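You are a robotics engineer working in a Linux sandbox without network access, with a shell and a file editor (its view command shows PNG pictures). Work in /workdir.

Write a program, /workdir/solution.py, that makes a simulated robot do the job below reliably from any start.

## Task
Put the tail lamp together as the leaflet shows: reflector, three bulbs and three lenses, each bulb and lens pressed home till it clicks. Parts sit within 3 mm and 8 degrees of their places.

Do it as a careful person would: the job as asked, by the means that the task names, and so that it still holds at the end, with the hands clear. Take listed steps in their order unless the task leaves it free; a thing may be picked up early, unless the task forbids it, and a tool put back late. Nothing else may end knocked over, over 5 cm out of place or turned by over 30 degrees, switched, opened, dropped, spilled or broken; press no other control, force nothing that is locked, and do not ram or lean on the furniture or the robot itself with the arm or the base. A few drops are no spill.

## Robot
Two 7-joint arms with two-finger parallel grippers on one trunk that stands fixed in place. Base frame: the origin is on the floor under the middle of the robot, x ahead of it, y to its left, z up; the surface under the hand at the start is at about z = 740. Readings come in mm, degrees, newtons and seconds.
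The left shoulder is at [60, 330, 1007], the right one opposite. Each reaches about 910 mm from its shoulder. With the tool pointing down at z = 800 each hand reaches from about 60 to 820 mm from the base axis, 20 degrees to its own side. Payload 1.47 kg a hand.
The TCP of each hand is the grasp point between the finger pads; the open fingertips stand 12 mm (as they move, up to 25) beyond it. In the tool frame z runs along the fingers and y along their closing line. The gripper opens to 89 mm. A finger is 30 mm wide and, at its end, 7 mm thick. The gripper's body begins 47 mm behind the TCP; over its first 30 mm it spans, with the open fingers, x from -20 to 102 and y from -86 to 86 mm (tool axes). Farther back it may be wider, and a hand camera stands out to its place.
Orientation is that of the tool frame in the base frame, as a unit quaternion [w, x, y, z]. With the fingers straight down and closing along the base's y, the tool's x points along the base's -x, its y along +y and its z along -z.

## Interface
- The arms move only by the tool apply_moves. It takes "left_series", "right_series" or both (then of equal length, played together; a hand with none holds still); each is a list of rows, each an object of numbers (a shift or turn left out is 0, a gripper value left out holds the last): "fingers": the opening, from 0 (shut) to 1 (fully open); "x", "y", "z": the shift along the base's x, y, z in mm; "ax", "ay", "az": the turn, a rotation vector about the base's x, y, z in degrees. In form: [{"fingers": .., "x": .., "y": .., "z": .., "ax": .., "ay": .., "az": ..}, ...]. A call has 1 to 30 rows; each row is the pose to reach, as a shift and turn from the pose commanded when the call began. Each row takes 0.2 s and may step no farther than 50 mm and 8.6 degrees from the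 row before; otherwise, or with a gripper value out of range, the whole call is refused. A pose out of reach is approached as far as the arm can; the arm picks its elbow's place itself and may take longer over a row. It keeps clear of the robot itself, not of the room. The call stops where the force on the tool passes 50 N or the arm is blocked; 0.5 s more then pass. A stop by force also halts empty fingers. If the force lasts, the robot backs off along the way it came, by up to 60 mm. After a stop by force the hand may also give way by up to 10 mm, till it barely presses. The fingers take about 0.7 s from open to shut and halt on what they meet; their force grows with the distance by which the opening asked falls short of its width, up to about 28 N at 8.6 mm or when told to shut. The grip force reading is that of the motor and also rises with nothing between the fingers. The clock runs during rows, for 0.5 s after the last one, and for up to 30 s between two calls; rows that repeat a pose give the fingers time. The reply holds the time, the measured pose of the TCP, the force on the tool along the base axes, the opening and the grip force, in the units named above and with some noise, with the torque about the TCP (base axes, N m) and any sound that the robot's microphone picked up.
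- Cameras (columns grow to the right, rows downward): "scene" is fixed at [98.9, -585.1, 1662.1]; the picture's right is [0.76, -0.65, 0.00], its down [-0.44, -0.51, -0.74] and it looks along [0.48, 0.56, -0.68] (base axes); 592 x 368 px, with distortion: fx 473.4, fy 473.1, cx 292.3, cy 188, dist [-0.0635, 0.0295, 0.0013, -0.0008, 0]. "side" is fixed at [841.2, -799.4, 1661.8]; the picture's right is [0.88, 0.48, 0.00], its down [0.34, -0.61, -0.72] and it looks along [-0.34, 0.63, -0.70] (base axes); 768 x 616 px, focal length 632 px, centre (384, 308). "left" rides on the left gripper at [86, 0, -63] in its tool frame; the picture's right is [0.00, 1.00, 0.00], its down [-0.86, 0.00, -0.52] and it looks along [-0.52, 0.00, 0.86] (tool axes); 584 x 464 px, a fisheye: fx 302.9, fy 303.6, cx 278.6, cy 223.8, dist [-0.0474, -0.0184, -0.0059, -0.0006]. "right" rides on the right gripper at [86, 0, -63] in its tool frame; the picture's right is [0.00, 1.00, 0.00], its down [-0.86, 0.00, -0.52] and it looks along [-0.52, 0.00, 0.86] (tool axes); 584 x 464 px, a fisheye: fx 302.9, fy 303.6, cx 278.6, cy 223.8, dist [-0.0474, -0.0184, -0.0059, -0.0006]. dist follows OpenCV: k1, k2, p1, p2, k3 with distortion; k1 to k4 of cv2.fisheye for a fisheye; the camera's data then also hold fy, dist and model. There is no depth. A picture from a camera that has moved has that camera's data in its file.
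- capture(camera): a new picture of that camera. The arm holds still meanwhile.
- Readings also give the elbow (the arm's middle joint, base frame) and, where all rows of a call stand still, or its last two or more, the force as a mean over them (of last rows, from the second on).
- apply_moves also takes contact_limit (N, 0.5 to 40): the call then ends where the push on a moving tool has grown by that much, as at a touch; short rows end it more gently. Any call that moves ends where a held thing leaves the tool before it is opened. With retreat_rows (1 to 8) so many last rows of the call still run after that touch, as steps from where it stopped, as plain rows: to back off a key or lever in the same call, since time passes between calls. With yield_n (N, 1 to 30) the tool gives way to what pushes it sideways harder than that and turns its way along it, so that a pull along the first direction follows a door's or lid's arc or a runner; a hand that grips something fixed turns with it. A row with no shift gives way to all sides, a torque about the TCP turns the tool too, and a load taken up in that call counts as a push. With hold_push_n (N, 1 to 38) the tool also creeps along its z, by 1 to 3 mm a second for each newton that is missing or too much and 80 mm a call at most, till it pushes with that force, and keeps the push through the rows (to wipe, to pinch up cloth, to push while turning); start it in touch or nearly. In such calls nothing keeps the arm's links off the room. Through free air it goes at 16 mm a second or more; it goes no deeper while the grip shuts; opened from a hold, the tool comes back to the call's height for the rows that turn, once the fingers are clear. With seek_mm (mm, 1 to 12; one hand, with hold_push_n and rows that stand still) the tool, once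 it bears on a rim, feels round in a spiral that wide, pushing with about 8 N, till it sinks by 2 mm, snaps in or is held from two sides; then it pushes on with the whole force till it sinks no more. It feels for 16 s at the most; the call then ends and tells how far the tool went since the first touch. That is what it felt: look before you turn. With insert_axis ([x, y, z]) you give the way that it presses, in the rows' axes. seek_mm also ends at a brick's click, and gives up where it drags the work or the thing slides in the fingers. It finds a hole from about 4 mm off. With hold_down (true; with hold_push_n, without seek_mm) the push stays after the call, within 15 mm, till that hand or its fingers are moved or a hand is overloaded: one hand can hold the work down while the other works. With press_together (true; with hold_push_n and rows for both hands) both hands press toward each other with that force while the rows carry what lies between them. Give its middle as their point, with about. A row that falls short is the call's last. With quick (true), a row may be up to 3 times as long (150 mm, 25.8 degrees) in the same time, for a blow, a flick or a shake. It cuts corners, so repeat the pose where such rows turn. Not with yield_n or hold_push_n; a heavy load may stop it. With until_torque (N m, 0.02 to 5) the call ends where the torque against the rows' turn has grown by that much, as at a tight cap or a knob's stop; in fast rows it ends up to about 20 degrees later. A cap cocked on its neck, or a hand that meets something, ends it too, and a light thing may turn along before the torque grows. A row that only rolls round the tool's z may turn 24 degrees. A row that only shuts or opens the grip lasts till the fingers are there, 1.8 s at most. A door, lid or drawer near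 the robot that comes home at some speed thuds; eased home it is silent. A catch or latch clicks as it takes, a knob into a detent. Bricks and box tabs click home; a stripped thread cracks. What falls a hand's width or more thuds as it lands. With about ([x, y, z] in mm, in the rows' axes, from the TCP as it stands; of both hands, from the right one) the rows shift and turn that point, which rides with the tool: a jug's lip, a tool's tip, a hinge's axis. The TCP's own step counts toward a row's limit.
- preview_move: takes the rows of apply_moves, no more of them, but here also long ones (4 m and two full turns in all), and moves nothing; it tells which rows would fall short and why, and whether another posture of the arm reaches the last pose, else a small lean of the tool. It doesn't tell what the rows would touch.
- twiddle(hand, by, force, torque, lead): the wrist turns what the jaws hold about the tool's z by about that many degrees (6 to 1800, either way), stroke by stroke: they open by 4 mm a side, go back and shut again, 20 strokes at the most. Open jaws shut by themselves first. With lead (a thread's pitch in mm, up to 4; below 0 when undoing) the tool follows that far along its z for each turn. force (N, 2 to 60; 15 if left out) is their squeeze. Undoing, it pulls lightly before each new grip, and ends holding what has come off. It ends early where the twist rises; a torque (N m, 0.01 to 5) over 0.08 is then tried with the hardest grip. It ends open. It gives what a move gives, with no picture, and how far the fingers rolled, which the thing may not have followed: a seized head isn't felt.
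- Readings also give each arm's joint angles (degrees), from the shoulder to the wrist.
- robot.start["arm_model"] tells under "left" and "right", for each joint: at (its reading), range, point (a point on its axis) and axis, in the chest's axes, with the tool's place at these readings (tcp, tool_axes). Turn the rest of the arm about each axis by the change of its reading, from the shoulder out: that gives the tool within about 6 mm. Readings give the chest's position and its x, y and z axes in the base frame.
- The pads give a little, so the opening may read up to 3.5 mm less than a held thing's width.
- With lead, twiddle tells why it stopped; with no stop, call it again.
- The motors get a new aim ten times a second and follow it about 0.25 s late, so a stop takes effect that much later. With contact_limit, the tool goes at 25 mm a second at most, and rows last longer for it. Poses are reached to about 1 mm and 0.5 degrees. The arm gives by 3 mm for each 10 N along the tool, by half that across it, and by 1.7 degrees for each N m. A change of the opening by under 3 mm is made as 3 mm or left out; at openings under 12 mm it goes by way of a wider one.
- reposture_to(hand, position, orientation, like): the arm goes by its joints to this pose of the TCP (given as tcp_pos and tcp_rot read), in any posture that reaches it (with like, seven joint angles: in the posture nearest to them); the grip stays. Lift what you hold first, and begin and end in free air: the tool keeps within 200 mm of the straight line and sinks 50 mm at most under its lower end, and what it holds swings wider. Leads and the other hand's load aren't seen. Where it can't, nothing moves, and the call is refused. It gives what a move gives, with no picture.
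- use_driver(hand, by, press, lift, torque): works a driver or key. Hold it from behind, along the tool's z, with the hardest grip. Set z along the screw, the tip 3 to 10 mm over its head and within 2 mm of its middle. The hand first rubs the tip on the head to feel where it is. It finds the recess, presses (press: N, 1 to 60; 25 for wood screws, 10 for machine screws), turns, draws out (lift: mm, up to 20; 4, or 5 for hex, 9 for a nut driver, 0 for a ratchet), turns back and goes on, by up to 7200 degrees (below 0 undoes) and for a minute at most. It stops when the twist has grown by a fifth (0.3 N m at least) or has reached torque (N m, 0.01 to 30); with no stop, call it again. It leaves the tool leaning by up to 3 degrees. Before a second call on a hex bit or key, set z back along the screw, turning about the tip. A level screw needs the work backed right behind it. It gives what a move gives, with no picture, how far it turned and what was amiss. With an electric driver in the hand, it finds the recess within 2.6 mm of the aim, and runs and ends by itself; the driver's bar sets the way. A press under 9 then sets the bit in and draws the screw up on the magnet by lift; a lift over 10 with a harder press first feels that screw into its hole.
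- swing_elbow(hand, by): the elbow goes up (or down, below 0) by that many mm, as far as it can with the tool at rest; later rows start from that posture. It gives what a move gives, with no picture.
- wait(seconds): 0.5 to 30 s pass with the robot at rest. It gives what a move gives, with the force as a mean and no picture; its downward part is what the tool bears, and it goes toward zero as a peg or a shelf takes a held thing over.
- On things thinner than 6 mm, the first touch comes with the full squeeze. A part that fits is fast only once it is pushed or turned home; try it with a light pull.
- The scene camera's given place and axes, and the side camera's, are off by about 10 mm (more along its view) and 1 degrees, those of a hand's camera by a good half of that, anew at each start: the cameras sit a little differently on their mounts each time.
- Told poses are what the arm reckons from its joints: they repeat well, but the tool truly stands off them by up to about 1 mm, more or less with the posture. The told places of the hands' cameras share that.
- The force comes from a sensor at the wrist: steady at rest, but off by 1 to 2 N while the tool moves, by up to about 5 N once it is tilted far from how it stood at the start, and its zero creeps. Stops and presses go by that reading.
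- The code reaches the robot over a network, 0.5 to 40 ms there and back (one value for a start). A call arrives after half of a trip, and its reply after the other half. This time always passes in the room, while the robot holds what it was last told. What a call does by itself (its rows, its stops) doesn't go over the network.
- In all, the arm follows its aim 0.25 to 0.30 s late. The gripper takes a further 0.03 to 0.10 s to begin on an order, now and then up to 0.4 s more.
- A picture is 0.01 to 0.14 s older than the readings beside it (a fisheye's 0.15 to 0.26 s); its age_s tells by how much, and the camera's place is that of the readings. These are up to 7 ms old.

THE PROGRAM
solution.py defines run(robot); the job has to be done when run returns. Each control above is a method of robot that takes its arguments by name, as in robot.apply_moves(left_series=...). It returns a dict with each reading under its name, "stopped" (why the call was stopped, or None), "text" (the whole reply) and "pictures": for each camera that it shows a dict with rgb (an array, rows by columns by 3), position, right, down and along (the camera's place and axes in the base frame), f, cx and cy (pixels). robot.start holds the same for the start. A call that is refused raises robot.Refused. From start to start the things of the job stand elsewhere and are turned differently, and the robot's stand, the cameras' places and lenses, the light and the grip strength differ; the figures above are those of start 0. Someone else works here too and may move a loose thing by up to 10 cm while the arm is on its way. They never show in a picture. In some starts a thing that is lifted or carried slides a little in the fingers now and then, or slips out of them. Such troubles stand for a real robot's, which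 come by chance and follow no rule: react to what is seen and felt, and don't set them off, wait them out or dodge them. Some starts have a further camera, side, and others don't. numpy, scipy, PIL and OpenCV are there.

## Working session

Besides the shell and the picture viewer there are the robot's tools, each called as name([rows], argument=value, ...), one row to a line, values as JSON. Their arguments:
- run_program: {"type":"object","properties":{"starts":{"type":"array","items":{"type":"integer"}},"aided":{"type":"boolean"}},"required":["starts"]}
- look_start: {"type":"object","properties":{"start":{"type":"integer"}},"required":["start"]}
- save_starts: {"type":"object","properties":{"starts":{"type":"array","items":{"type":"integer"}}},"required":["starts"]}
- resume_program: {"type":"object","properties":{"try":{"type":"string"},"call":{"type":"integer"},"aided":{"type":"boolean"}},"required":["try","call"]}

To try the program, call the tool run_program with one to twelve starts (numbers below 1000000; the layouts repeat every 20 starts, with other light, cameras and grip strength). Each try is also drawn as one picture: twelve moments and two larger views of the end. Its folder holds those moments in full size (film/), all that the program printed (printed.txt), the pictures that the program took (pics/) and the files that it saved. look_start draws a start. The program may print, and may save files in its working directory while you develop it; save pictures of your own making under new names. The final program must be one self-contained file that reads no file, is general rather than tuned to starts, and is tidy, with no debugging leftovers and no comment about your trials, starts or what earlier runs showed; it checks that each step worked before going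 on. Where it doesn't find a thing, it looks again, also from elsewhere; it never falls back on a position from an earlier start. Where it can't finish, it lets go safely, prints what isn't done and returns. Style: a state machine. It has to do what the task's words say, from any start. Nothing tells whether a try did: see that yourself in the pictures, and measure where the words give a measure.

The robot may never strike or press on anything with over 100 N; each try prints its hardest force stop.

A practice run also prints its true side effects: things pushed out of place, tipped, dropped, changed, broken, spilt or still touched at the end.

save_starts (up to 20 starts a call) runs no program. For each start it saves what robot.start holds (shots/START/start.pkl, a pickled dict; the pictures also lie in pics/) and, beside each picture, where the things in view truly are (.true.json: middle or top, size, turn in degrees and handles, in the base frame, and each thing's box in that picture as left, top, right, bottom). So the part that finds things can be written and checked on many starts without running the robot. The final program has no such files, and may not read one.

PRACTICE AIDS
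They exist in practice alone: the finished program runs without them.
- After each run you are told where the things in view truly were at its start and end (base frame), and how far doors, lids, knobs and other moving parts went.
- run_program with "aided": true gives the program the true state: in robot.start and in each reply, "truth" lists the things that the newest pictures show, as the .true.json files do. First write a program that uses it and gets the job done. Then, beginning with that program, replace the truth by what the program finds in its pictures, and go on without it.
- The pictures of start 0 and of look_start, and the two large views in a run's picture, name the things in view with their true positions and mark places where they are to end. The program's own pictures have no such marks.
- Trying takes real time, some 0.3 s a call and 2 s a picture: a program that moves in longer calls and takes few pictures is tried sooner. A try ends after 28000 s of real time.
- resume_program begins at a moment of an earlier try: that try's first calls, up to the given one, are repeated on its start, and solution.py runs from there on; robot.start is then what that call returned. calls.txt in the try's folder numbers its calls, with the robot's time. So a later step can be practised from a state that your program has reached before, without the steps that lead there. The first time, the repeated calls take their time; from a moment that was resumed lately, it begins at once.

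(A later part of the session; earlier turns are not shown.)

```bash
cd /workdir && cat src/b_view.py && cat src/c_lamp.py
```

```text
# ---------------------------------------------------------------- pictures

class View:
    """A hand camera's picture with the tool pose that it was taken from.

    The mount (shift and turn of the camera in its own axes) is the hand's and is shared, so
    that every picture gains from a better calibration.
    """

    def __init__(self, picture, position, axes, opening, mount):
        self.position, self.axes, self.opening, self.mount = position, axes, opening, mount
        self.focal = np.array([picture["f"], picture.get("fy", picture["f"])])
        self.centre = np.array([picture["cx"], picture["cy"]])
        self.bend = np.append(np.asarray(picture["dist"], float)[3::-1], 1.0)
        self.rgb = picture["rgb"]
        self.open = self.unhidden()

    @property
    def eye(self):
        return self.position + self.axes @ (CAMERA_AT + CAMERA_AXES @ self.mount[:3])

    @property
    def camera_axes(self):
        return self.axes @ CAMERA_AXES @ Rotation.from_rotvec(self.mount[3:], degrees=True).as_matrix()

    def project(self, points):
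        local = (points - self.eye) @ self.camera_axes
        off_axis = np.hypot(local[..., 0], local[..., 1]) + 1e-9
        angle = np.minimum(np.arctan2(off_axis, local[..., 2]), 1.4)
        scale = angle * np.polyval(self.bend, angle ** 2) / off_axis
        return local[..., :2] * scale[..., None] * self.focal + self.centre

    def rays(self, pixels):
        plane = (pixels - self.centre) / self.focal
        angle = bent = np.linalg.norm(plane, axis=-1, keepdims=True)
        for _ in range(8):
            angle = bent / np.polyval(self.bend, angle ** 2)
        return np.concatenate([unit(plane) * np.sin(angle), np.cos(angle)], -1) @ self.camera_axes.T

    def unhidden(self):
        """The pixels inside the lens circle that the hand itself doesn't cover."""
        rows, columns = np.indices(self.rgb.shape[:2])
        radius = np.hypot(columns - self.centre[0], rows - self.centre[1])
        mask = (radius < 0.965 * self.focal[0]).astype(np.uint8)
        palm = np.vstack([PALM, PALM * [1, 1.6, 1] - [0, 0, 30]])
        for shape in (palm, *finger_shape(self.opening, 1), *finger_shape(self.opening, -1)):
            corners = self.project(shape @ self.axes.T + self.position).round().astype(np.int32)
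            cv2.fillConvexPoly(mask, cv2.convexHull(corners), 0)
        margin = 7 if self.mount.any() else 25
        return cv2.erode(mask, np.ones((margin, margin), np.uint8), borderValue=0)

    def sees(self, points):
        return sample(self.open, self.project(points), cv2.INTER_NEAREST) > 0

    def colours(self):
        return self.rgb.astype(np.float32)

    def brightness(self):
        """Logarithmic, so that differences don't depend on the exposure."""
        return np.log(self.colours().mean(2) + 12)

    def warmth(self):
        """Red against blue: near 0 for grey, 0.3 for wood, up to 1 for amber."""
        rgb = self.colours()
        return (rgb[..., 0] - rgb[..., 2]) / (rgb[..., 0] + rgb[..., 2] + 24)


def sample(image, pixels, how=cv2.INTER_LINEAR):
    flat = pixels.reshape(-1, 2).astype(np.float32)
    padded = np.pad(flat, ((0, -len(flat) % 256), (0, 0))).reshape(-1, 256, 2)
    values = cv2.remap(image, padded, None, how)
    return values.reshape(-1, *image.shape[2:])[:len(flat)].reshape(pixels.shape[:-1] + image.shape[2:])


def peaks(score, window, count):
    """Row and column of the highest local maxima."""
    score = score.astype(np.float32)
    found = np.argwhere((score >= cv2.dilate(score, np.ones((window, window), np.uint8))) & (score > 0))
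    return found[np.argsort(-score[tuple(found.T)])[:count]]


def find_edges(image, pixels, normals, reach, sign):
    """The steepest step along each normal: its offset in pixels and its slope.

    The sign is 1 where the image must fall along the normal, -1 where it must rise, 0 for either.
    """
    offsets = np.arange(-reach - 2, reach + 2.01, 0.25)
    line = pixels[:, None] + offsets[:, None] * normals[:, None]
    aside = 0.7 * normals[:, None, ::-1] * [1, -1]
    profile = sum(sample(image, line + k * aside, cv2.INTER_CUBIC) for k in (-1, 0, 1)) / 3
    slope = 4 * gaussian_filter1d(profile, 2.5, axis=1, order=1)
    slope = (-sign * slope if sign else np.abs(slope))[:, 7:-7]
    offsets = offsets[8:-8]
    before, here, after = slope[:, :-2], slope[:, 1:-1], slope[:, 2:]
    crest = here * (here >= before) * (here >= after)
    best = np.arange(len(pixels)), np.argmax(crest * (1 - 0.35 * (offsets / reach) ** 2), 1)
    shift = (before[best] - after[best]) / (2 * (before[best] - 2 * here[best] + after[best]) - 1e-9)
    return offsets[best[1]] + 0.25 * np.clip(shift, -1, 1), crest[best]


# ---------------------------------------------------------------- the lamp's base

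SOCKET_Y = (-100.0, 0.0, 100.0)
SOCKET_TOP, DECK_TOP, SEAT_TOP, BOARD_TOP = 56.0, 46.0, 40.0, 18.0
BOARD_SIZE = (84.0, 270.0)


def lamp_patches():
    """Points on the base with the brightness and warmth expected there."""
    cream = np.vstack([grid([-r, r], [y - 2.5, y + 2.5], [SOCKET_TOP]) for y, r in zip(SOCKET_Y, (5, 7, 5))]
                      + [grid([-4, 4], [-7, 7], [SOCKET_TOP])])
    black = np.vstack([grid([-18, 0, 18], [-34, -24, 24, 34], [DECK_TOP]), grid([0], [-68, -52, 52, 68], [36])]
                      + [ring([0, y, SEAT_TOP], 24.5, 8)[0] for y in SOCKET_Y[::2]])
    wood = np.vstack([grid([-37, 37], np.linspace(-112, 112, 9), [BOARD_TOP]), grid([-24, 24], [-58, 58], [BOARD_TOP])])
    table = np.vstack([grid([-60, 60], np.linspace(-120, 120, 5), [0]), grid([-25, 25], [-155, 155], [0])])
    groups = ((cream, 1.0, 0.3), (black, -0.6, 0.0), (wood, -0.2, 1.0), (table, 0.2, 0.0))
    return np.vstack([g[0] for g in groups]), np.vstack([np.tile(g[1:], (len(g[0]), 1)) for g in groups])


def lamp_edges():
    """Edges of the base: points, tangents, the channel that shows them, its sign and least slope."""
    tops = [ring([0, y, SOCKET_TOP], r, 24) for y, r in zip(SOCKET_Y, (7.9, 10.9, 7.9))]
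    slots = [rectangle([0, y, SOCKET_TOP], (3.8, length), (count, 1), 0.6)
             for y, length, count in zip(SOCKET_Y, (10, 16.5, 10), (4, 7, 4))]
    discs = [ring([0, y, 44.4], 21.4, 16) for y in SOCKET_Y[::2]]
    board = [rectangle([0, 0, BOARD_TOP], BOARD_SIZE, (14, 4), 0.9)]
    groups = ((tops, 0, 1, 0.06), (slots, 0, -1, 0.08), (discs, 0, 1, 0.06), (board, 1, 1, 0.025))
    return [(*map(np.vstack, zip(*shapes)), *rest) for shapes, *rest in groups]


LAMP_PATCHES, LAMP_EDGES = lamp_patches(), lamp_edges()


def lamp_likeness(view, benches):
    """How well the picture correlates with the lamp's base at each of these bench poses."""
    points, expected = LAMP_PATCHES
    pixels = view.project(from_bench(benches, points))
    image = cv2.GaussianBlur(np.dstack([view.brightness(), view.warmth()]), (0, 0), 0.8)
    weight = sample(view.open, pixels, cv2.INTER_NEAREST)[..., None].astype(np.float32)
    count = weight.sum(1, keepdims=True) + 1e-6
    a, b = (weight * (v - (weight * v).sum(1, keepdims=True) / count) for v in (sample(image, pixels), expected))
    correlation = (a * b).sum(1) / np.sqrt(((a * a).sum(1) + 0.05) * ((b * b).sum(1) + 0.5))
    return correlation.mean(1) * np.minimum(1, count[:, 0, 0] / (0.7 * len(points)))


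def align_lamp(view, bench, reach):
    """The best bench pose within reach of the given one, and its likeness."""
    for step, count in ((3.0, round(reach / 3)), (1.0, 3), (0.4, 2)):
        shifts = np.arange(-count, count + 1) * step
        poses = bench + grid(shifts, shifts, [0], np.arange(-2, 3) * step * 0.7)
        likeness = lamp_likeness(view, poses)
        bench = poses[likeness.argmax()]
    return bench, likeness.max()


def spot_lamp(view):
    """Search a whole picture for the base, starting from bright spots that may be sockets."""
    cell = 3.0
    offsets = np.arange(-540, 540, cell)
    points = grid(offsets, offsets, [0]).reshape(len(offsets), -1, 3) + [*view.eye[:2], TABLE_Z + SOCKET_TOP]
    plan = sample(view.brightness(), view.project(points))
    contrast = cv2.GaussianBlur(plan, (0, 0), 4 / cell) - cv2.GaussianBlur(plan, (0, 0), 16 / cell)
    spots = points[tuple(peaks(contrast * view.sees(points), 7, 50).T)]
    headings = np.arange(0, 180, 3.0)
    poses = np.array([[*(spot - y * level(h + 90))[:2], TABLE_Z, h]
                      for spot in spots for y in SOCKET_Y for h in headings]).reshape(-1, 4)
    if not len(poses):
        return None, 0.0
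    best = poses[np.argsort(-lamp_likeness(view, poses))[:4]]
    bench, likeness = max((align_lamp(view, pose, 9) for pose in best), key=lambda found: found[1])
    bench[3] = bearing(bench) + wrap(bench[3] - bearing(bench), 180)
    return bench, likeness


def calibrate(views, bench, mount):
    """Fit the bench pose and the camera's mount (changed in place) to pictures of the base.

    Returns the bench pose and the share of the sockets' edges that lie where the fit puts them.
    """
    anchors = np.vstack([grid([0], SOCKET_Y, [SOCKET_TOP]), grid([-35, 35], [-100, 100], [BOARD_TOP])])
    aligned = [(view, *align_lamp(view, bench, 24)) for view in views]
    marks = [(view, view.project(from_bench(pose, anchors))) for view, pose, likeness in aligned if likeness > 0.55]
    if len(marks) < 3:
        return bench, 0.0

    def solve(misses, scale, bench):
        def residuals(x):
            mount[:] = x[4:]
            return np.concatenate([*misses(x[:4]), scale * x[4:] / [5, 5, 5, 1, 1, 1], [scale * (x[2] - TABLE_Z) / 2]])
        x = least_squares(residuals, np.r_[bench, mount], loss="cauchy", f_scale=scale, x_scale=1.0).x
        mount[:] = x[4:]
        return x[:4]

    bench = solve(lambda b: [(v.project(from_bench(b, anchors)) - seen).ravel() for v, seen in marks], 2.0, bench)
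    for reach in (4.0, 2.5, 1.5):
        found, hits = [], []
        for view, _ in marks:
            view.open = view.unhidden()
            channels, rows = (view.brightness(), view.warmth()), []
            for index, (points, tangents, channel, sign, least) in enumerate(LAMP_EDGES):
                world = from_bench(bench, points)
                pixels = view.project(world)
                normals = unit(view.project(from_bench(bench, points + 0.1 * tangents)) - pixels)[:, ::-1] * [-1, 1]
                offset, slope = find_edges(channels[channel], pixels, normals, reach, sign)
                seen = view.sees(world)
                rows.append(np.c_[points, pixels + offset[:, None] * normals, normals][seen & (slope > least)])
                if index < 2:
                    hits.extend(((slope > least) & (np.abs(offset) < 1))[seen])
            found.append((view, np.vstack(rows)))
        bench = solve(lambda b: [((v.project(from_bench(b, r[:, :3])) - r[:, 3:5]) * r[:, 5:]).sum(1)
                                 for v, r in found], 0.4, bench)
    return bench, np.mean(hits)
```

```bash
cd /workdir && cat dev/lib.py && cat dev/base.py && cat dev/ex1.py && cat dev/last.sh dev/show.py && cat dev/t6.py
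```

```text
import glob,pickle,json,sys,time
for f in sorted(glob.glob('/workdir/src/*.py')): exec(compile(open(f).read(),f,'exec'))
def start_view(d,h):
    q=d[h+'_tcp_rot']
    return View(d['pictures'][h],np.array(d[h+'_tcp_pos']),Rotation.from_quat([*q[1:],q[0]]).as_matrix(),d[h+'_width'],np.zeros(6))
def sheet(out,ims,cols,names=None):
    ims=[np.ascontiguousarray(np.clip(i if i.ndim==3 else np.dstack([i]*3),0,255).astype(np.uint8)[:,:,::-1]) for i in ims]
    if names:
        for i,n in zip(ims,names): cv2.putText(i,str(n),(3,14),0,0.5,(0,255,255),1)
    H=max(i.shape[0] for i in ims);W=max(i.shape[1] for i in ims)
    ims=[cv2.copyMakeBorder(i,0,H-i.shape[0],0,W-i.shape[1],0) for i in ims]
    while len(ims)%cols: ims.append(ims[0]*0)
    cv2.imwrite(out,np.vstack([np.hstack(ims[i:i+cols]) for i in range(0,len(ims),cols)]))
import numpy as np, cv2, pickle
from scipy.spatial.transform import Rotation as Rot

DOWN = Rot.from_quat([0, 1, 0, 0])
def rot_of(q): return Rot.from_quat([q[1], q[2], q[3], q[0]])
def ori(yaw=0, pitch=0):
    return Rot.from_euler('z', yaw, degrees=True) * Rot.from_euler('y', -pitch, degrees=True) * DOWN
def wrap(a, p=360): return (a + p / 2) % p - p / 2

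class Arm:
    def __init__(s, robot, hand):
        s.r, s.h = robot, hand
        s.last = robot.start
        s.sh = np.array([60, 330 if hand == 'left' else -330, 1007.])
        s.sync()
        M = s.R.as_matrix()
        yaw = np.degrees(np.arctan2(-M[0, 1], M[1, 1]))
        j7 = s.last[hand + '_joint angles'][6]
        rel = 180 + (j7 if hand == 'left' else -j7)
        guess = rel + s.az(s.p)
        s.yaw = guess + wrap(yaw - guess)
        s.pitch = np.degrees(np.arctan2(-M[2, 0], -M[2, 2]))
    def az(s, p): return np.degrees(np.arctan2(p[1] - s.sh[1], p[0] - s.sh[0]))
    def sync(s):
        s.p = np.array(s.last[s.h + '_tcp_pos'], float); s.R = rot_of(s.last[s.h + '_tcp_rot'])
    def rep(s, tag=''):
        l, h = s.last, s.h
        print(tag, '|', l[h + '_tcp_pos'], np.round((rot_of(l[h + '_tcp_rot']) * ori(s.yaw, s.pitch).inv()).as_rotvec(degrees=True), 1), 'F', l[h + '_force'], 'M', l[h + '_moment'], 'w', l[h + '_width'], l[h + '_grip_force'], str(l['stopped'])[:18], l.get('heard', ''))
    def go(s, p, yaw=None, pitch=None, fingers=None, step=40, hold=1, **kw):
        yaw = s.yaw if yaw is None else yaw
        pitch = s.pitch if pitch is None else pitch
        p = np.array(p, float); d = p - s.p
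        n = int(max(1, np.ceil(np.linalg.norm(d) / step), np.ceil(np.hypot(yaw - s.yaw, pitch - s.pitch) / 7.5)))
        if n > 22:
            s.go(s.p + d / 2, (yaw + s.yaw) / 2, (pitch + s.pitch) / 2, fingers, step, 0, **kw)
            return s.go(p, yaw, pitch, fingers, step, hold, **kw)
        rows = []
        for i in list(range(1, n + 1)) + [n] * hold:
            a = i / n
            rv = (ori(s.yaw + a * (yaw - s.yaw), s.pitch + a * (pitch - s.pitch)) * s.R.inv()).as_rotvec(degrees=True)
            row = dict(zip(('x', 'y', 'z', 'ax', 'ay', 'az'), map(float, np.r_[d * a, rv])))
            if fingers is not None: row['fingers'] = fingers
            rows.append(row)
        s.last = s.r.apply_moves(**{s.h + '_series': rows}, **kw)
        s.p, s.R, s.yaw, s.pitch = p, ori(yaw, pitch), yaw, pitch
        s.rep('go %s %.0f %.0f' % (np.round(p, 1), yaw, pitch))
        if s.last['stopped'] or np.linalg.norm(s.last[s.h + '_tcp_pos'] - p) > 4:
            print('   !!', [l for l in s.last['text'].split('\n') if not l.startswith(('left_', 'right_', 'chest', 'clock'))])
            s.sync()
            M = s.R.as_matrix()
            s.yaw += wrap(np.degrees(np.arctan2(-M[0, 1], M[1, 1])) - s.yaw)
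            s.pitch = np.degrees(np.arctan2(-M[2, 0], -M[2, 2]))
        return s.last
    def stretch(s, p, yaw, pitch):
        z = ori(yaw, pitch).apply([0, 0, 1])
        v = np.array(p) - 247 * z - s.sh
        u = v - z * (v @ z)
        return np.linalg.norm(v - 76 * u / np.linalg.norm(u))
    def canon(s, p, yaw, pitch):
        az = s.az(p); sg = 1 if s.h == 'right' else -1
        like = [sg * az, 0, 0, 110, 0, 75, sg * (180 - (yaw - az))]
        q = ori(yaw, pitch).as_quat()
        s.last = s.r.reposture_to(hand=s.h, position=[float(v) for v in p], orientation=[float(v) for v in (q[3], q[0], q[1], q[2])], like=[float(v) for v in like])
        s.p, s.R, s.yaw, s.pitch = np.array(p, float), ori(yaw, pitch), yaw, pitch
        s.rep('canon %s' % np.round(like))
    def grip(s, mm, n=1):
        s.last = s.r.apply_moves(**{s.h + '_series': [{'fingers': mm / 89}] * n}); s.rep('grip %.1f' % mm)
    def snap(s, name, cam=None):
        r = s.r.capture(camera=cam or s.h)
        r['last'] = {k: v for k, v in s.last.items() if k != 'pictures'}
        pickle.dump(r, open(name + '.pkl', 'wb'))
        return r
    def look(s, name, tgt, yaw, pitch, dist):
        R = ori(yaw, pitch)
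        p = np.array(tgt) - R.apply(np.array([86, 0, -63]) + dist * np.array([-.52, 0, .855]))
        while s.stretch(p, yaw, pitch) > 632:
            v = p - s.sh; v[2] = 0; p = p - 3 * v / np.linalg.norm(v)
        s.go(p, yaw, pitch, hold=2)
        s.snap(name)

    def fine(s, p, n=2):
        p = np.array(p, float)
        for _ in range(n):
            e = p - s.last[s.h + '_tcp_pos']
            if np.abs(e).max() < .15: break
            s.last = s.r.apply_moves(**{s.h + '_series': [dict(zip('xyz', map(float, e)))] * 2})
            s.rep('fine')
        s.p = p
    def down(s, dz, limit=3, n=None):
        n = n or int(np.ceil(abs(dz) / 1.5))
        s.last = s.r.apply_moves(**{s.h + '_series': [{'z': -dz * (i + 1) / n} for i in range(n)]}, contact_limit=limit)
        s.rep('down %.0f' % dz); s.say(); s.p = np.array(s.last[s.h + '_tcp_pos'])
    def push(s, f, n=8, **kw):
        s.last = s.r.apply_moves(**{s.h + '_series': [{}] * n}, hold_push_n=f, **kw)
        s.rep('push %.0f' % f); s.say(); s.p = np.array(s.last[s.h + '_tcp_pos'])
    def say(s):
        t = [l for l in s.last['text'].split('\n') if not l.startswith(('left', 'right', 'chest', 'clock', 'heard')) and 'changed by as much' not in l]
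        if t: print('     ', t)
    def truth(s, *names):
        r = s.r.capture(camera='scene')
        print('   TRUTH', [(t['name'], t['centre'], t.get('yaw'), t.get('tilt')) for t in r['truth'] if any(n in t['name'] for n in names)])

    def rel(s, rows, tag='rel', **kw):
        s.last = s.r.apply_moves(**{s.h + '_series': rows}, **kw); s.rep(tag); s.say()
    def to(s, p, yaw=None, pitch=None, **kw):
        s.go(p, yaw, pitch, **kw)
        if np.linalg.norm(np.array(p) - s.last[s.h + '_tcp_pos']) > 1.5:
            s.sync(); s.go(p, yaw, pitch)
    def press(s, fmax, zmin=None, step=2.0, gain=0.25, n=25):
        c = np.zeros(3)
        for i in range(n):
            F = np.array(s.last[s.h + '_force'])
            d = np.array([gain * F[0], gain * F[1], -step])
            c += d
            s.rel([dict(zip('xyz', map(float, d)))] * 3, '  press %s' % np.round(c, 1))
            if s.last.get('heard') or s.last[s.h + '_force'][2] > fmax: break
        s.p = s.p + c
def tip(T, yaw, pitch, tipz, fin):
    return np.array([T[0], T[1], tipz]) - ori(yaw, pitch).apply([0, 0, fin])
def run(robot):
    L = Arm(robot, 'left'); R = Arm(robot, 'right')
    L.canon([500, 150, 950], 0, 0)
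    R.canon([480, -400, 1050], 90, 0)
    R.go([460, -100, 1020], 90, 55); R.snap('g0')
    L.go([500, 150, 950], 90, 0); R.snap('g1'); L.snap('g1l')
    L.grip(15); R.snap('g2')
    L.canon([400, 330, 1050], 20, 0); L.grip(89)
    R.go([500, -250, 950], 90, 0)
    R.go([656, -214, 860], 181, -15, fingers=40 / 89)
    off = ori(181, -15).apply([0, 0, -14])
    R.go(np.array([656, -214, 768]) + off); R.snap('w0'); R.grip(0); R.snap('w1')
    held = R.R.inv().apply(np.array([656, -214, 740]) - R.last['right_tcp_pos'])
    R.go(R.p + [0, 0, 60]); R.truth('stop')
    def at(T, yaw, pitch): return np.array(T) - ori(yaw, pitch).apply(held)
    for dx, dy, a in ((0, 0, 0), (1.5, 0, 0), (-2.5, 0, 0), (0, 0, 5), (0, 0, 10)):
        print('--- holder', dx, dy, a)
        R.to(at([585 + dx, -120 + dy, 762], 180 + a, -15), 180 + a, -15); z = R.p[2] - 6
        R.down(18, 2.5); R.press(3, n=3); print('   depth', z - R.last['right_tcp_pos'][2])
        R.truth('stop'); R.go(R.p + [0, 0, 25])
    R.go(R.p + [0, 0, 50])
    R.to(at([690, 50, 830], 180, -15), 180, -15); R.snap('w2')
    for dx, dy, a in ((0, 0, 0), (0, 0, 3), (0, 0, 5), (0, 0, -4), (0, 0, -8)):
        print('--- socket', dx, dy, a)
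        R.to(at([690 + dx, 50 + dy, 802], 180 + a, -15), 180 + a, -15); z = R.p[2] - 6
        R.down(16, 2.5); R.press(3, n=3); print('   depth', z - R.last['right_tcp_pos'][2])
        R.truth('stop')
        if a != -8: R.go(R.p + [0, 0, 20])
    for i in range(8):
        R.go(R.p + at([0, 0, 0], R.yaw + 1.5, -15) - at([0, 0, 0], R.yaw, -15), R.yaw + 1.5, hold=2); print('   depth', z - R.last['right_tcp_pos'][2])
        if z - R.last['right_tcp_pos'][2] > 3: break
    R.press(30); R.truth('stop')
    R.go(R.last['right_tcp_pos']); R.grip(36); R.go(R.p + [0, 0, 70]); R.truth('stop')
    R.go([700, -104, 880], 200, -20, fingers=70 / 89)
    R.go([771, -104, 880], 200, -20)
    R.go([771, -104, 778]); R.snap('l0'); R.grip(0); R.snap('l1')
    held = R.R.inv().apply(np.array([771, -104, 740]) - R.last['right_tcp_pos'])
    R.go(R.p + [0, 0, 100])
    R.to(at([690, -50, 840], 200, -20))
    for dx, dy in ((0, 0), (1.5, 0), (0, -2.5), (-3.5, 0), (0, 0)):
        print('--- lens', dx, dy)
        R.go(R.p + [0, 0, 15])
        R.to(at([690 + dx, -50 + dy, 790], 200, -20)); z = R.p[2] - 4
        R.down(14, 2.5); R.press(3, n=3); print('   depth', z - R.last['right_tcp_pos'][2])
        R.truth('indicator lens')
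    R.press(34); R.truth('indicator lens')
    R.go(R.last['right_tcp_pos']); R.grip(70); R.go(R.p + [0, 0, 70]); R.truth('indicator lens')
d=$(ls -d /workdir/runs/* | tail -1); echo $d; cut -c1-${1:-200} $d/printed.txt
import sys,pickle,cv2,numpy as np
# show.py out scale cols rot files...
out,sc,cols,rot=sys.argv[1],float(sys.argv[2]),int(sys.argv[3]),int(sys.argv[4])
ims=[]
for f in sys.argv[5:]:
    if f.endswith('.pkl'):
        r=pickle.load(open(f,'rb')); im=list(r['pictures'].values())[0]['rgb'][:,:,::-1]
    else: im=cv2.imread(f)
    if rot: im=im[::-1,::-1]
    im=cv2.resize(im,None,fx=sc,fy=sc,interpolation=cv2.INTER_CUBIC if sc>1 else cv2.INTER_AREA)
    cv2.putText(im,f.split('/')[-1],(5,20),0,0.6,(0,255,255),1)
    ims.append(im)
H=max(i.shape[0] for i in ims);W=max(i.shape[1] for i in ims)
ims=[cv2.copyMakeBorder(i,0,H-i.shape[0],0,W-i.shape[1],0) for i in ims]
while len(ims)%cols: ims.append(ims[0]*0)
cv2.imwrite(out,np.vstack([np.hstack(ims[i:i+cols]) for i in range(0,len(ims),cols)]))
from lib import *
for s in range(20):
    d=pickle.load(open(f'shots/{s}/start.pkl','rb')); t=time.time()
    print(s,[(h,)+tuple(np.round(x,2).tolist() for x in spot_lamp(start_view(d,h))) for h in('left','right')],round(time.time()-t,1))
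def old(f,mount):
    r=pickle.load(open(f,'rb')); d=dict(r['last'],pictures=r['pictures']); v=start_view(d,list(r['pictures'])[0]); v.mount=mount; return v
for names in (['a0','a1','a5','a8','a11'],['a3','a6','a8','a10'],['r0','r1','r2','r3','r4']):
    m=np.zeros(6); V=[old(f'runs/004_start0/{n}.pkl',m) for n in names]; t=time.time()
    print(calibrate(V,np.array([680,58,740,2.]),m),m.round(2),time.time()-t)
ims=[]
m=np.array([-4.45,-1.95,-2.03,-0.28,0.04,-0.7])
for n in('w89','r1','b3'):
    v=old(f'runs/005_start0/{n}.pkl',m); v.open=v.unhidden(); ims.append(v.rgb*(.5+.5*v.open[...,None])+(1-v.open[...,None])*[0,0,60])
sheet('pics/v1.png',ims,3)
```

View /workdir/start0/pics/000_scene.png

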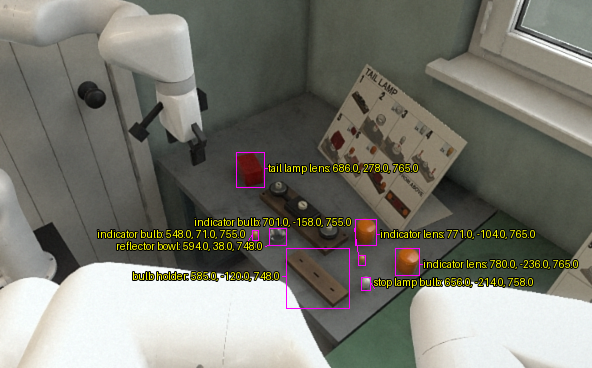

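```bash
cd /workdir && ls shots/0 shots/0/pics runs/004_start0 runs/007_start0 && cat shots/0/pics/*scene*.true.json | head -c 2500; python3 - <<'E'
import pickle
d=pickle.load(open('shots/0/start.pkl','rb'))
print(d.keys()); print(d['arm_model']); print({k:(v if k!='rgb' else v.shape) for k,v in d['pictures']['left'].items()})
E
cat dev/dev_list.py
```

```text
runs/004_start0:
a0.pkl
a1.pkl
a10.pkl
a11.pkl
a12.pkl
a13.pkl
a14.pkl
a2.pkl
a3.pkl
a4.pkl
a5.pkl
a6.pkl
a7.pkl
a8.pkl
a9.pkl
b0.pkl
b1.pkl
b2.pkl
b3.pkl
b4.pkl
calls.txt
film
film.png
pics
printed.txt
r0.pkl
r1.pkl
r2.pkl
r3.pkl
r4.pkl
s0.pkl
s1.pkl
s2.pkl
s3.pkl
solution.py

runs/007_start0:
calls.txt
film
film.png
g0.pkl
g1.pkl
g1l.pkl
g2.pkl
l0.pkl
l1.pkl
pics
printed.txt
solution.py
w0.pkl
w1.pkl
w2.pkl

shots/0:
pics
start.pkl

shots/0/pics:
000_left.json
000_left.png
000_left.true.json
000_right.json
000_right.png
000_right.true.json
000_scene.json
000_scene.png
000_scene.true.json
000_side.json
000_side.png
000_side.true.json
{"time_s": 0.0, "things": [{"name": "reflector bowl", "centre": [594.0, 38.0, 748.0], "size": [44.0, 44.0, 16.0], "yaw": -175.0, "tilt": 0, "foot_top_z": [740.0, 756.0], "box": [269, 228, 286, 245]}, {"name": "stop lamp bulb", "centre": [656.0, -214.0, 758.0], "size": [20.0, 20.0, 37.0], "yaw": 91.0, "tilt": 0, "foot_top_z": [740.0, 777.0], "box": [361, 277, 370, 290]}, {"name": "tail lamp lens", "centre": [686.0, 278.0, 765.0], "size": [86.0, 54.0, 50.0], "yaw": 72.0, "tilt": 0, "foot_top_z": [740.0, 790.0], "box": [236, 152, 264, 187]}, {"name": "indicator bulb", "centre": [548.0, 71.0, 755.0], "size": [15.0, 15.0, 31.0], "yaw": 94.0, "tilt": 0, "foot_top_z": [740.0, 771.0], "box": [252, 230, 258, 240]}, {"name": "indicator bulb", "centre": [701.0, -158.0, 755.0], "size": [15.0, 15.0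, 31.0], "yaw": 4.0, "tilt": 0, "foot_top_z": [740.0, 771.0], "box": [358, 255, 365, 265]}, {"name": "indicator lens", "centre": [771.0, -104.0, 765.0], "size": [50.0, 50.0, 50.0], "yaw": 17.0, "tilt": 0, "foot_top_z": [740.0, 790.0], "box": [355, 219, 376, 245]}, {"name": "indicator lens", "centre": [780.0, -236.0, 765.0], "size": [50.0, 50.0, 50.0], "yaw": 130.0, "tilt": 0, "foot_top_z": [740.0, 790.0], "box": [395, 248, 419, 275]}, {"name": "bulb holder", "centre": [585.0, -120.0, 748.0], "size": [170.0, 50.0, 16.0], "yaw": -90.0, "tilt": 0, "foot_top_z": [740.0, 756.0], "box": [286, 248, 349, 308]}]}dict_keys(['stopped', 'text', 'clock', 'left_tcp_pos', 'left_tcp_rot', 'left_force', 'left_moment', 'left_width', 'left_grip_force', 'left_joint angles', 'left_elbow', 'right_tcp_pos', 'right_tcp_rot', 'right_force', 'right_moment', 'right_width', 'right_grip_force', 'right_joint angles', 'right_elbow', 'chest position', 'chest axes', 'pictures', 'arm_model'])
{'left': {'at': [82.82, -19.81, -49.3, 116.13, -15.21, 77.66, -141.45], 'range': [[-175.0, 175.0], [-116.0, 118.0], [-175.0, 175.0], [-3.0, 181.0], [-175.0, 175.0], [-95.0, 178.0], [-175.0, 175.0]], 'point': [[60.0, 330.0, 0.0], [60.0, 330.0, 0.0], [47.6, 428.5, 275.7], [91.1, 401.5, 287.3], [377.7, 198.6, 286.3], [377.7, 198.6, 286.3], [436.9, 151.3, 189.1]], 'axis': [[0.0, 0.0, -1.0], [0.9922, 0.125, 0.0], [0.0423, -0.3362, -0.9408], [0.5578, 0.7892, -0.2569], [-0.7628, 0.6095, 0.2161], [0.6241, 0.7814, -0.0008], [0.0023, -0.0008, 1.0]], 'slides': [False, False, False, False, False, False, False], 'tcp': [436.5, 151.4, 39.3], 'tool_axes': [[-1.0, 0.0011, 0.0023], [0.0011, 1.0, 0.0008], [-0.0023, 0.0008, -1.0]]}, 'right': {'at': [-40.83, -14.65, -2.2, 109.5, -0.55, 85.15, 137.08], 'range': [[-175.0, 175.0], [-116.0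, 118.0], [-175.0, 175.0], [-3.0, 181.0], [-175.0, 175.0], [-95.0, 178.0], [-175.0, 175.0]], 'point': [[60.0, -330.0, 0.0], [60.0, -330.0, 0.0], [3.9, -281.6, 283.5], [41.0, -316.3, 296.7], [295.3, -553.7, 344.9], [295.3, -553.7, 344.9], [350.9, -605.4, 247.9]], 'axis': [[0.0, 0.0, 1.0], [0.6538, 0.7566, 0.0], [-0.1913, 0.1653, 0.9675], [0.6814, 0.7318, 0.0097], [0.7298, -0.6784, -0.0848], [0.6809, 0.7324, 0.0001], [-0.0001, 0.0002, -1.0]], 'slides': [False, False, False, False, False, False, False], 'tcp': [350.9, -605.4, 98.1], 'tool_axes': [[-1.0, -0.0002, 0.0001], [-0.0002, 1.0, 0.0002], [-0.0001, 0.0002, -1.0]]}}
{'position': array([ 350.4,  151.2, 1110.6]), 'right': array([6.e-04, 1.e+00, 6.e-04]), 'down': array([ 0.8565, -0.0009,  0.5162]), 'along': array([ 5.162e-01,  2.000e-04, -8.565e-01]), 'f': 302.9, 'cx': 278.6, 'cy': 223.8, 'fy': 303.6, 'dist': array([-0.0474, -0.0184, -0.0059, -0.0006]), 'model': 'fisheye', 'age_s': 0.199, 'rgb': (464, 584, 3)}
import pickle,json,glob,numpy as np
for s in range(17,20):
    d=pickle.load(open(f'shots/{s}/start.pkl','rb'))
    print('== start',s,'L',d['left_tcp_pos'],d['left_tcp_rot'],'R',d['right_tcp_pos'],d['right_tcp_rot'],list(d['pictures']), d['chest position'], d['arm_model']['left']['point'][0])
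    seen={}
    for f in glob.glob(f'shots/{s}/pics/*.true.json'):
        for t in json.load(open(f))['things']:
            seen[(t['name'],tuple(t.get('centre',[0])))]=t
    for k in sorted(seen):
        t=seen[k]; print('   ',t)
```

```bash
cd /workdir && cat > dev/layouts.py <<'E'
from lib import *
L={}
for s in range(20):
    d=pickle.load(open(f'shots/{s}/start.pkl','rb'))
    seen={}
    for f in glob.glob(f'shots/{s}/pics/*.true.json'):
        for t in json.load(open(f))['things']:
            seen[(t['name'],tuple(t.get('centre',[0])))]=t
    L[s]=list(seen.values())
    ab={'reflector bowl':'F','stop lamp bulb':'W','tail lamp lens':'R','indicator bulb':'b','indicator lens':'A','bulb holder':'H'}
    print(s,'L',np.round(d['left_tcp_pos']).astype(int).tolist(),'R',np.round(d['right_tcp_pos']).astype(int).tolist(),'side' in d['pictures'],' '.join('%s(%d,%d|%d)'%(ab.get(k[0],k[0]),*seen[k]['centre'][:2],seen[k]['yaw']) for k in sorted(seen)))
pickle.dump(L,open('dev/layouts.pkl','wb'))
E
python3 dev/layouts.py; cat runs/007_start0/calls.txt | head -20
```

```text
0 L [437, 151, 1046] R [351, -606, 1105] True H(585,-120|-90) b(548,71|94) b(701,-158|4) A(771,-104|17) A(780,-236|130) F(594,38|-175) W(656,-214|91) R(686,278|72)
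1 L [408, 218, 1102] R [473, -640, 1035] True bright drive sprocket(720,-515|-90) distance tube(660,-855|-90) b(745,-148|140) b(769,42|-30) A(567,141|-65) A(686,-218|-108) F(587,57|-99) sprocket board(720,-515|-90) W(675,-155|92) R(611,248|153)
2 L [439, 319, 1025] R [402, -537, 1048] True bright drive sprocket(720,-515|-90) b(538,-145|-156) b(640,-138|-159) A(568,133|-126) A(752,-177|-48) F(711,257|87) sprocket board(720,-515|-90) W(773,-60|178) R(636,359|-69)
3 L [390, 508, 1085] R [390, 37, 1096] True H(569,258|-45) b(406,394|152) b(662,453|82) A(671,305|-84) A(815,434|133) lamp leaflet(654,707|-37) F(339,554|-17) W(435,427|50) R(248,710|-28)
4 L [428, 176, 1023] R [458, -220, 1010] True H(585,-170|-90) b(533,-100|177) b(541,28|117) A(662,-312|144) A(693,-208|126) F(734,260|88) W(611,-21|-151) R(585,141|-106)
5 L [431, 169, 1011] R [456, -660, 1030] True bright drive sprocket(720,-515|-90) H(585,-120|-90) distance tube(660,-855|-90) b(740,-216|178) b(797,-89|-155) A(608,64|-86) A(679,-194|-163) F(693,270|151) sprocket board(720,-515|-90) W(600,8|-51) R(606,280|88)
6 L [419, 197, 1047] R [442, -135, 1028] True H(585,-120|-90) b(548,-16|-109) b(659,-153|20) A(730,-168|10) A(767,-45|-28) F(592,116|-53) W(660,-197|62) R(707,308|59)
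7 L [460, 262, 1013] R [382, -85, 1101] True H(585,-170|-90) b(586,-54|-150) b(633,-70|-138) A(607,13|61) A(841,-273|44) F(710,292|18) W(600,-285|5) R(607,276|-134)
8 L [368, 135, 1098] R [447, -118, 1014] True H(585,-120|-90) b(750,-239|3) b(764,-91|-124) A(602,-263|-15) A(721,-176|8) F(771,274|161) W(594,65|132) R(664,276|135)
9 L [424, 352, 1010] R [506, -81, 1049] True H(585,-70|-90) b(567,91|33) b(653,-117|-144) A(584,195|-84) A(774,226|149) F(752,344|158) W(581,325|171) R(609,423|31)
10 L [405, 224, 1088] R [449, -669, 1048] True bright drive sprocket(720,-515|-90) distance tube(660,-855|-90) b(701,233|112) b(746,-188|39) A(686,-166|17) A(778,-20|106) F(635,297|-14) sprocket board(720,-515|-90) W(524,-218|-163) R(579,123|-161)
11 L [402, 229, 1063] R [486, -83, 1047] True H(585,-120|-90) b(590,58|-159) b(591,-241|-94) A(689,-160|-18) A(778,80|79) F(601,270|99) W(566,102|139) R(706,259|-109)
12 L [380, 264, 1064] R [494, -610, 1007] True bright drive sprocket(720,-515|-90) distance tube(660,-855|-90) b(594,-247|-79) b(618,144|107) A(576,56|-101) A(763,-131|55) F(724,262|-11) sprocket board(720,-515|-90) W(692,-170|32) R(580,276|-130)
13 L [355, 534, 1108] R [462, 8, 1058] True H(569,258|-45) b(450,358|-89) b(656,167|-135) A(655,459|-42) A(751,293|27) F(410,648|112) W(562,527|-38) R(374,450|121)
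14 L [424, 184, 1069] R [450, -668, 1007] True bright drive sprocket(720,-515|-90) distance tube(660,-855|-90) b(665,-158|93) b(700,-232|-89) A(759,-154|-112) A(780,48|157) F(608,41|-115) sprocket board(720,-515|-90) W(603,272|70) R(585,140|139)
15 L [462, 268, 1001] R [414, -206, 1088] True H(585,-170|-90) b(523,-290|162) b(540,-36|-100) A(744,-167|24) A(759,-261|-40) F(576,300|-1) W(766,-26|-64) R(591,90|-84)
16 L [413, 209, 1077] R [440, -144, 1042] True H(585,-120|-90) b(587,95|-99) b(711,-99|-33) A(726,-156|71) A(762,34|75) F(588,250|-56) W(662,-117|7) R(693,282|51)
1 2.2 s reposture_to
2 4.2 s reposture_to
3 6.6 s apply_moves
4 6.6 s capture
5 9.8 s apply_moves
6 9.8 s capture
7 9.8 s capture
8 11.4 s apply_moves
9 11.4 s capture
10 13.8 s reposture_to
11 15.2 s apply_moves
12 17.5 s apply_moves
13 20.9 s apply_moves
14 22.0 s apply_moves
15 22.1 s capture
16 23.2 s apply_moves
17 23.3 s capture
18 24.4 s apply_moves
19 24.5 s capture
20 26.0 s apply_movesTraceback (most recent call last):
  File "/workdir/dev/layouts.py", line 11, in <module>
    print(s,'L',np.round(d['left_tcp_pos']).astype(int).tolist(),'R',np.round(d['right_tcp_pos']).astype(int).tolist(),'side' in d['pictures'],' '.join('%s(%d,%d|%d)'%(ab.get(k[0],k[0]),*seen[k]['centre'][:2],seen[k]['yaw']) for k in sorted(seen)))
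                                                                                                                                               ~~~~~~~~^^^^^^^^^^^^^^^^^^^^^^^^^^^^^^^^^^^^^^^^^^^^^^^^^^^^^^^^^^^^^^^^^^^^^^^^^^^^^^^^^^^^^^^^^^^^^^^^
  File "/workdir/dev/layouts.py", line 11, in <genexpr>
    print(s,'L',np.round(d['left_tcp_pos']).astype(int).tolist(),'R',np.round(d['right_tcp_pos']).astype(int).tolist(),'side' in d['pictures'],' '.join('%s(%d,%d|%d)'%(ab.get(k[0],k[0]),*seen[k]['centre'][:2],seen[k]['yaw']) for k in sorted(seen)))
                                                                                                                                                                                                                 ~~~~~~~^^^^^^^
KeyError: 'yaw'
```

```bash
cd /workdir && sed -i "s/seen\[k\]\['yaw'\]/seen[k].get('yaw',0)/; s/    print(s,/    if s>16: print(s,/" dev/layouts.py && python3 dev/layouts.py; python3 dev/show.py pics/v1.png 0.6 4 0 runs/004_start0/{a0,a3,a8,a11,b0,b2,s0,s2}.pkl runs/005_start0/{w89,r1,b3}.pkl runs/007_start0/w2.pkl; ls runs/005_start0
```

```text
17 L [422, 326, 1020] R [458, -70, 1048] True H(585,-120|-90) door(51,572|0) b(546,243|-49) b(553,15|-115) A(722,-157|-104) A(780,7|136) F(577,335|-59) W(653,-240|-125) R(590,116|61)
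18 L [461, 328, 1036] R [386, -562, 1085] True b(544,-236|-111) b(639,-235|-124) A(583,67|76) A(734,-145|-176) F(735,278|23) W(798,-89|-139) R(636,268|27)
19 L [423, 189, 1020] R [602, -269, 1000] True bright drive sprocket(720,-515|-90) H(585,-120|-90) flange nut(865,-493|-90) flange nut(865,-435|-90) b(568,-244|82) b(798,31|-57) A(566,66|-54) A(716,-165|-168) F(726,327|33) sprocket board(720,-515|-90) W(526,-104|-20) R(591,194|-129)
b0.pkl
b1.pkl
b2.pkl
b3.pkl
b4.pkl
b5.pkl
b6.pkl
calls.txt
film
film.png
l0.pkl
l1.pkl
l2.pkl
l3.pkl
l4.pkl
l5.pkl
l6.pkl
pics
printed.txt
r0.pkl
r1.pkl
r2.pkl
r3.pkl
r4.pkl
r5.pkl
solution.py
w0.pkl
w15.pkl
w30.pkl
w44.pkl
w54.pkl
w70.pkl
w89.pkl
```

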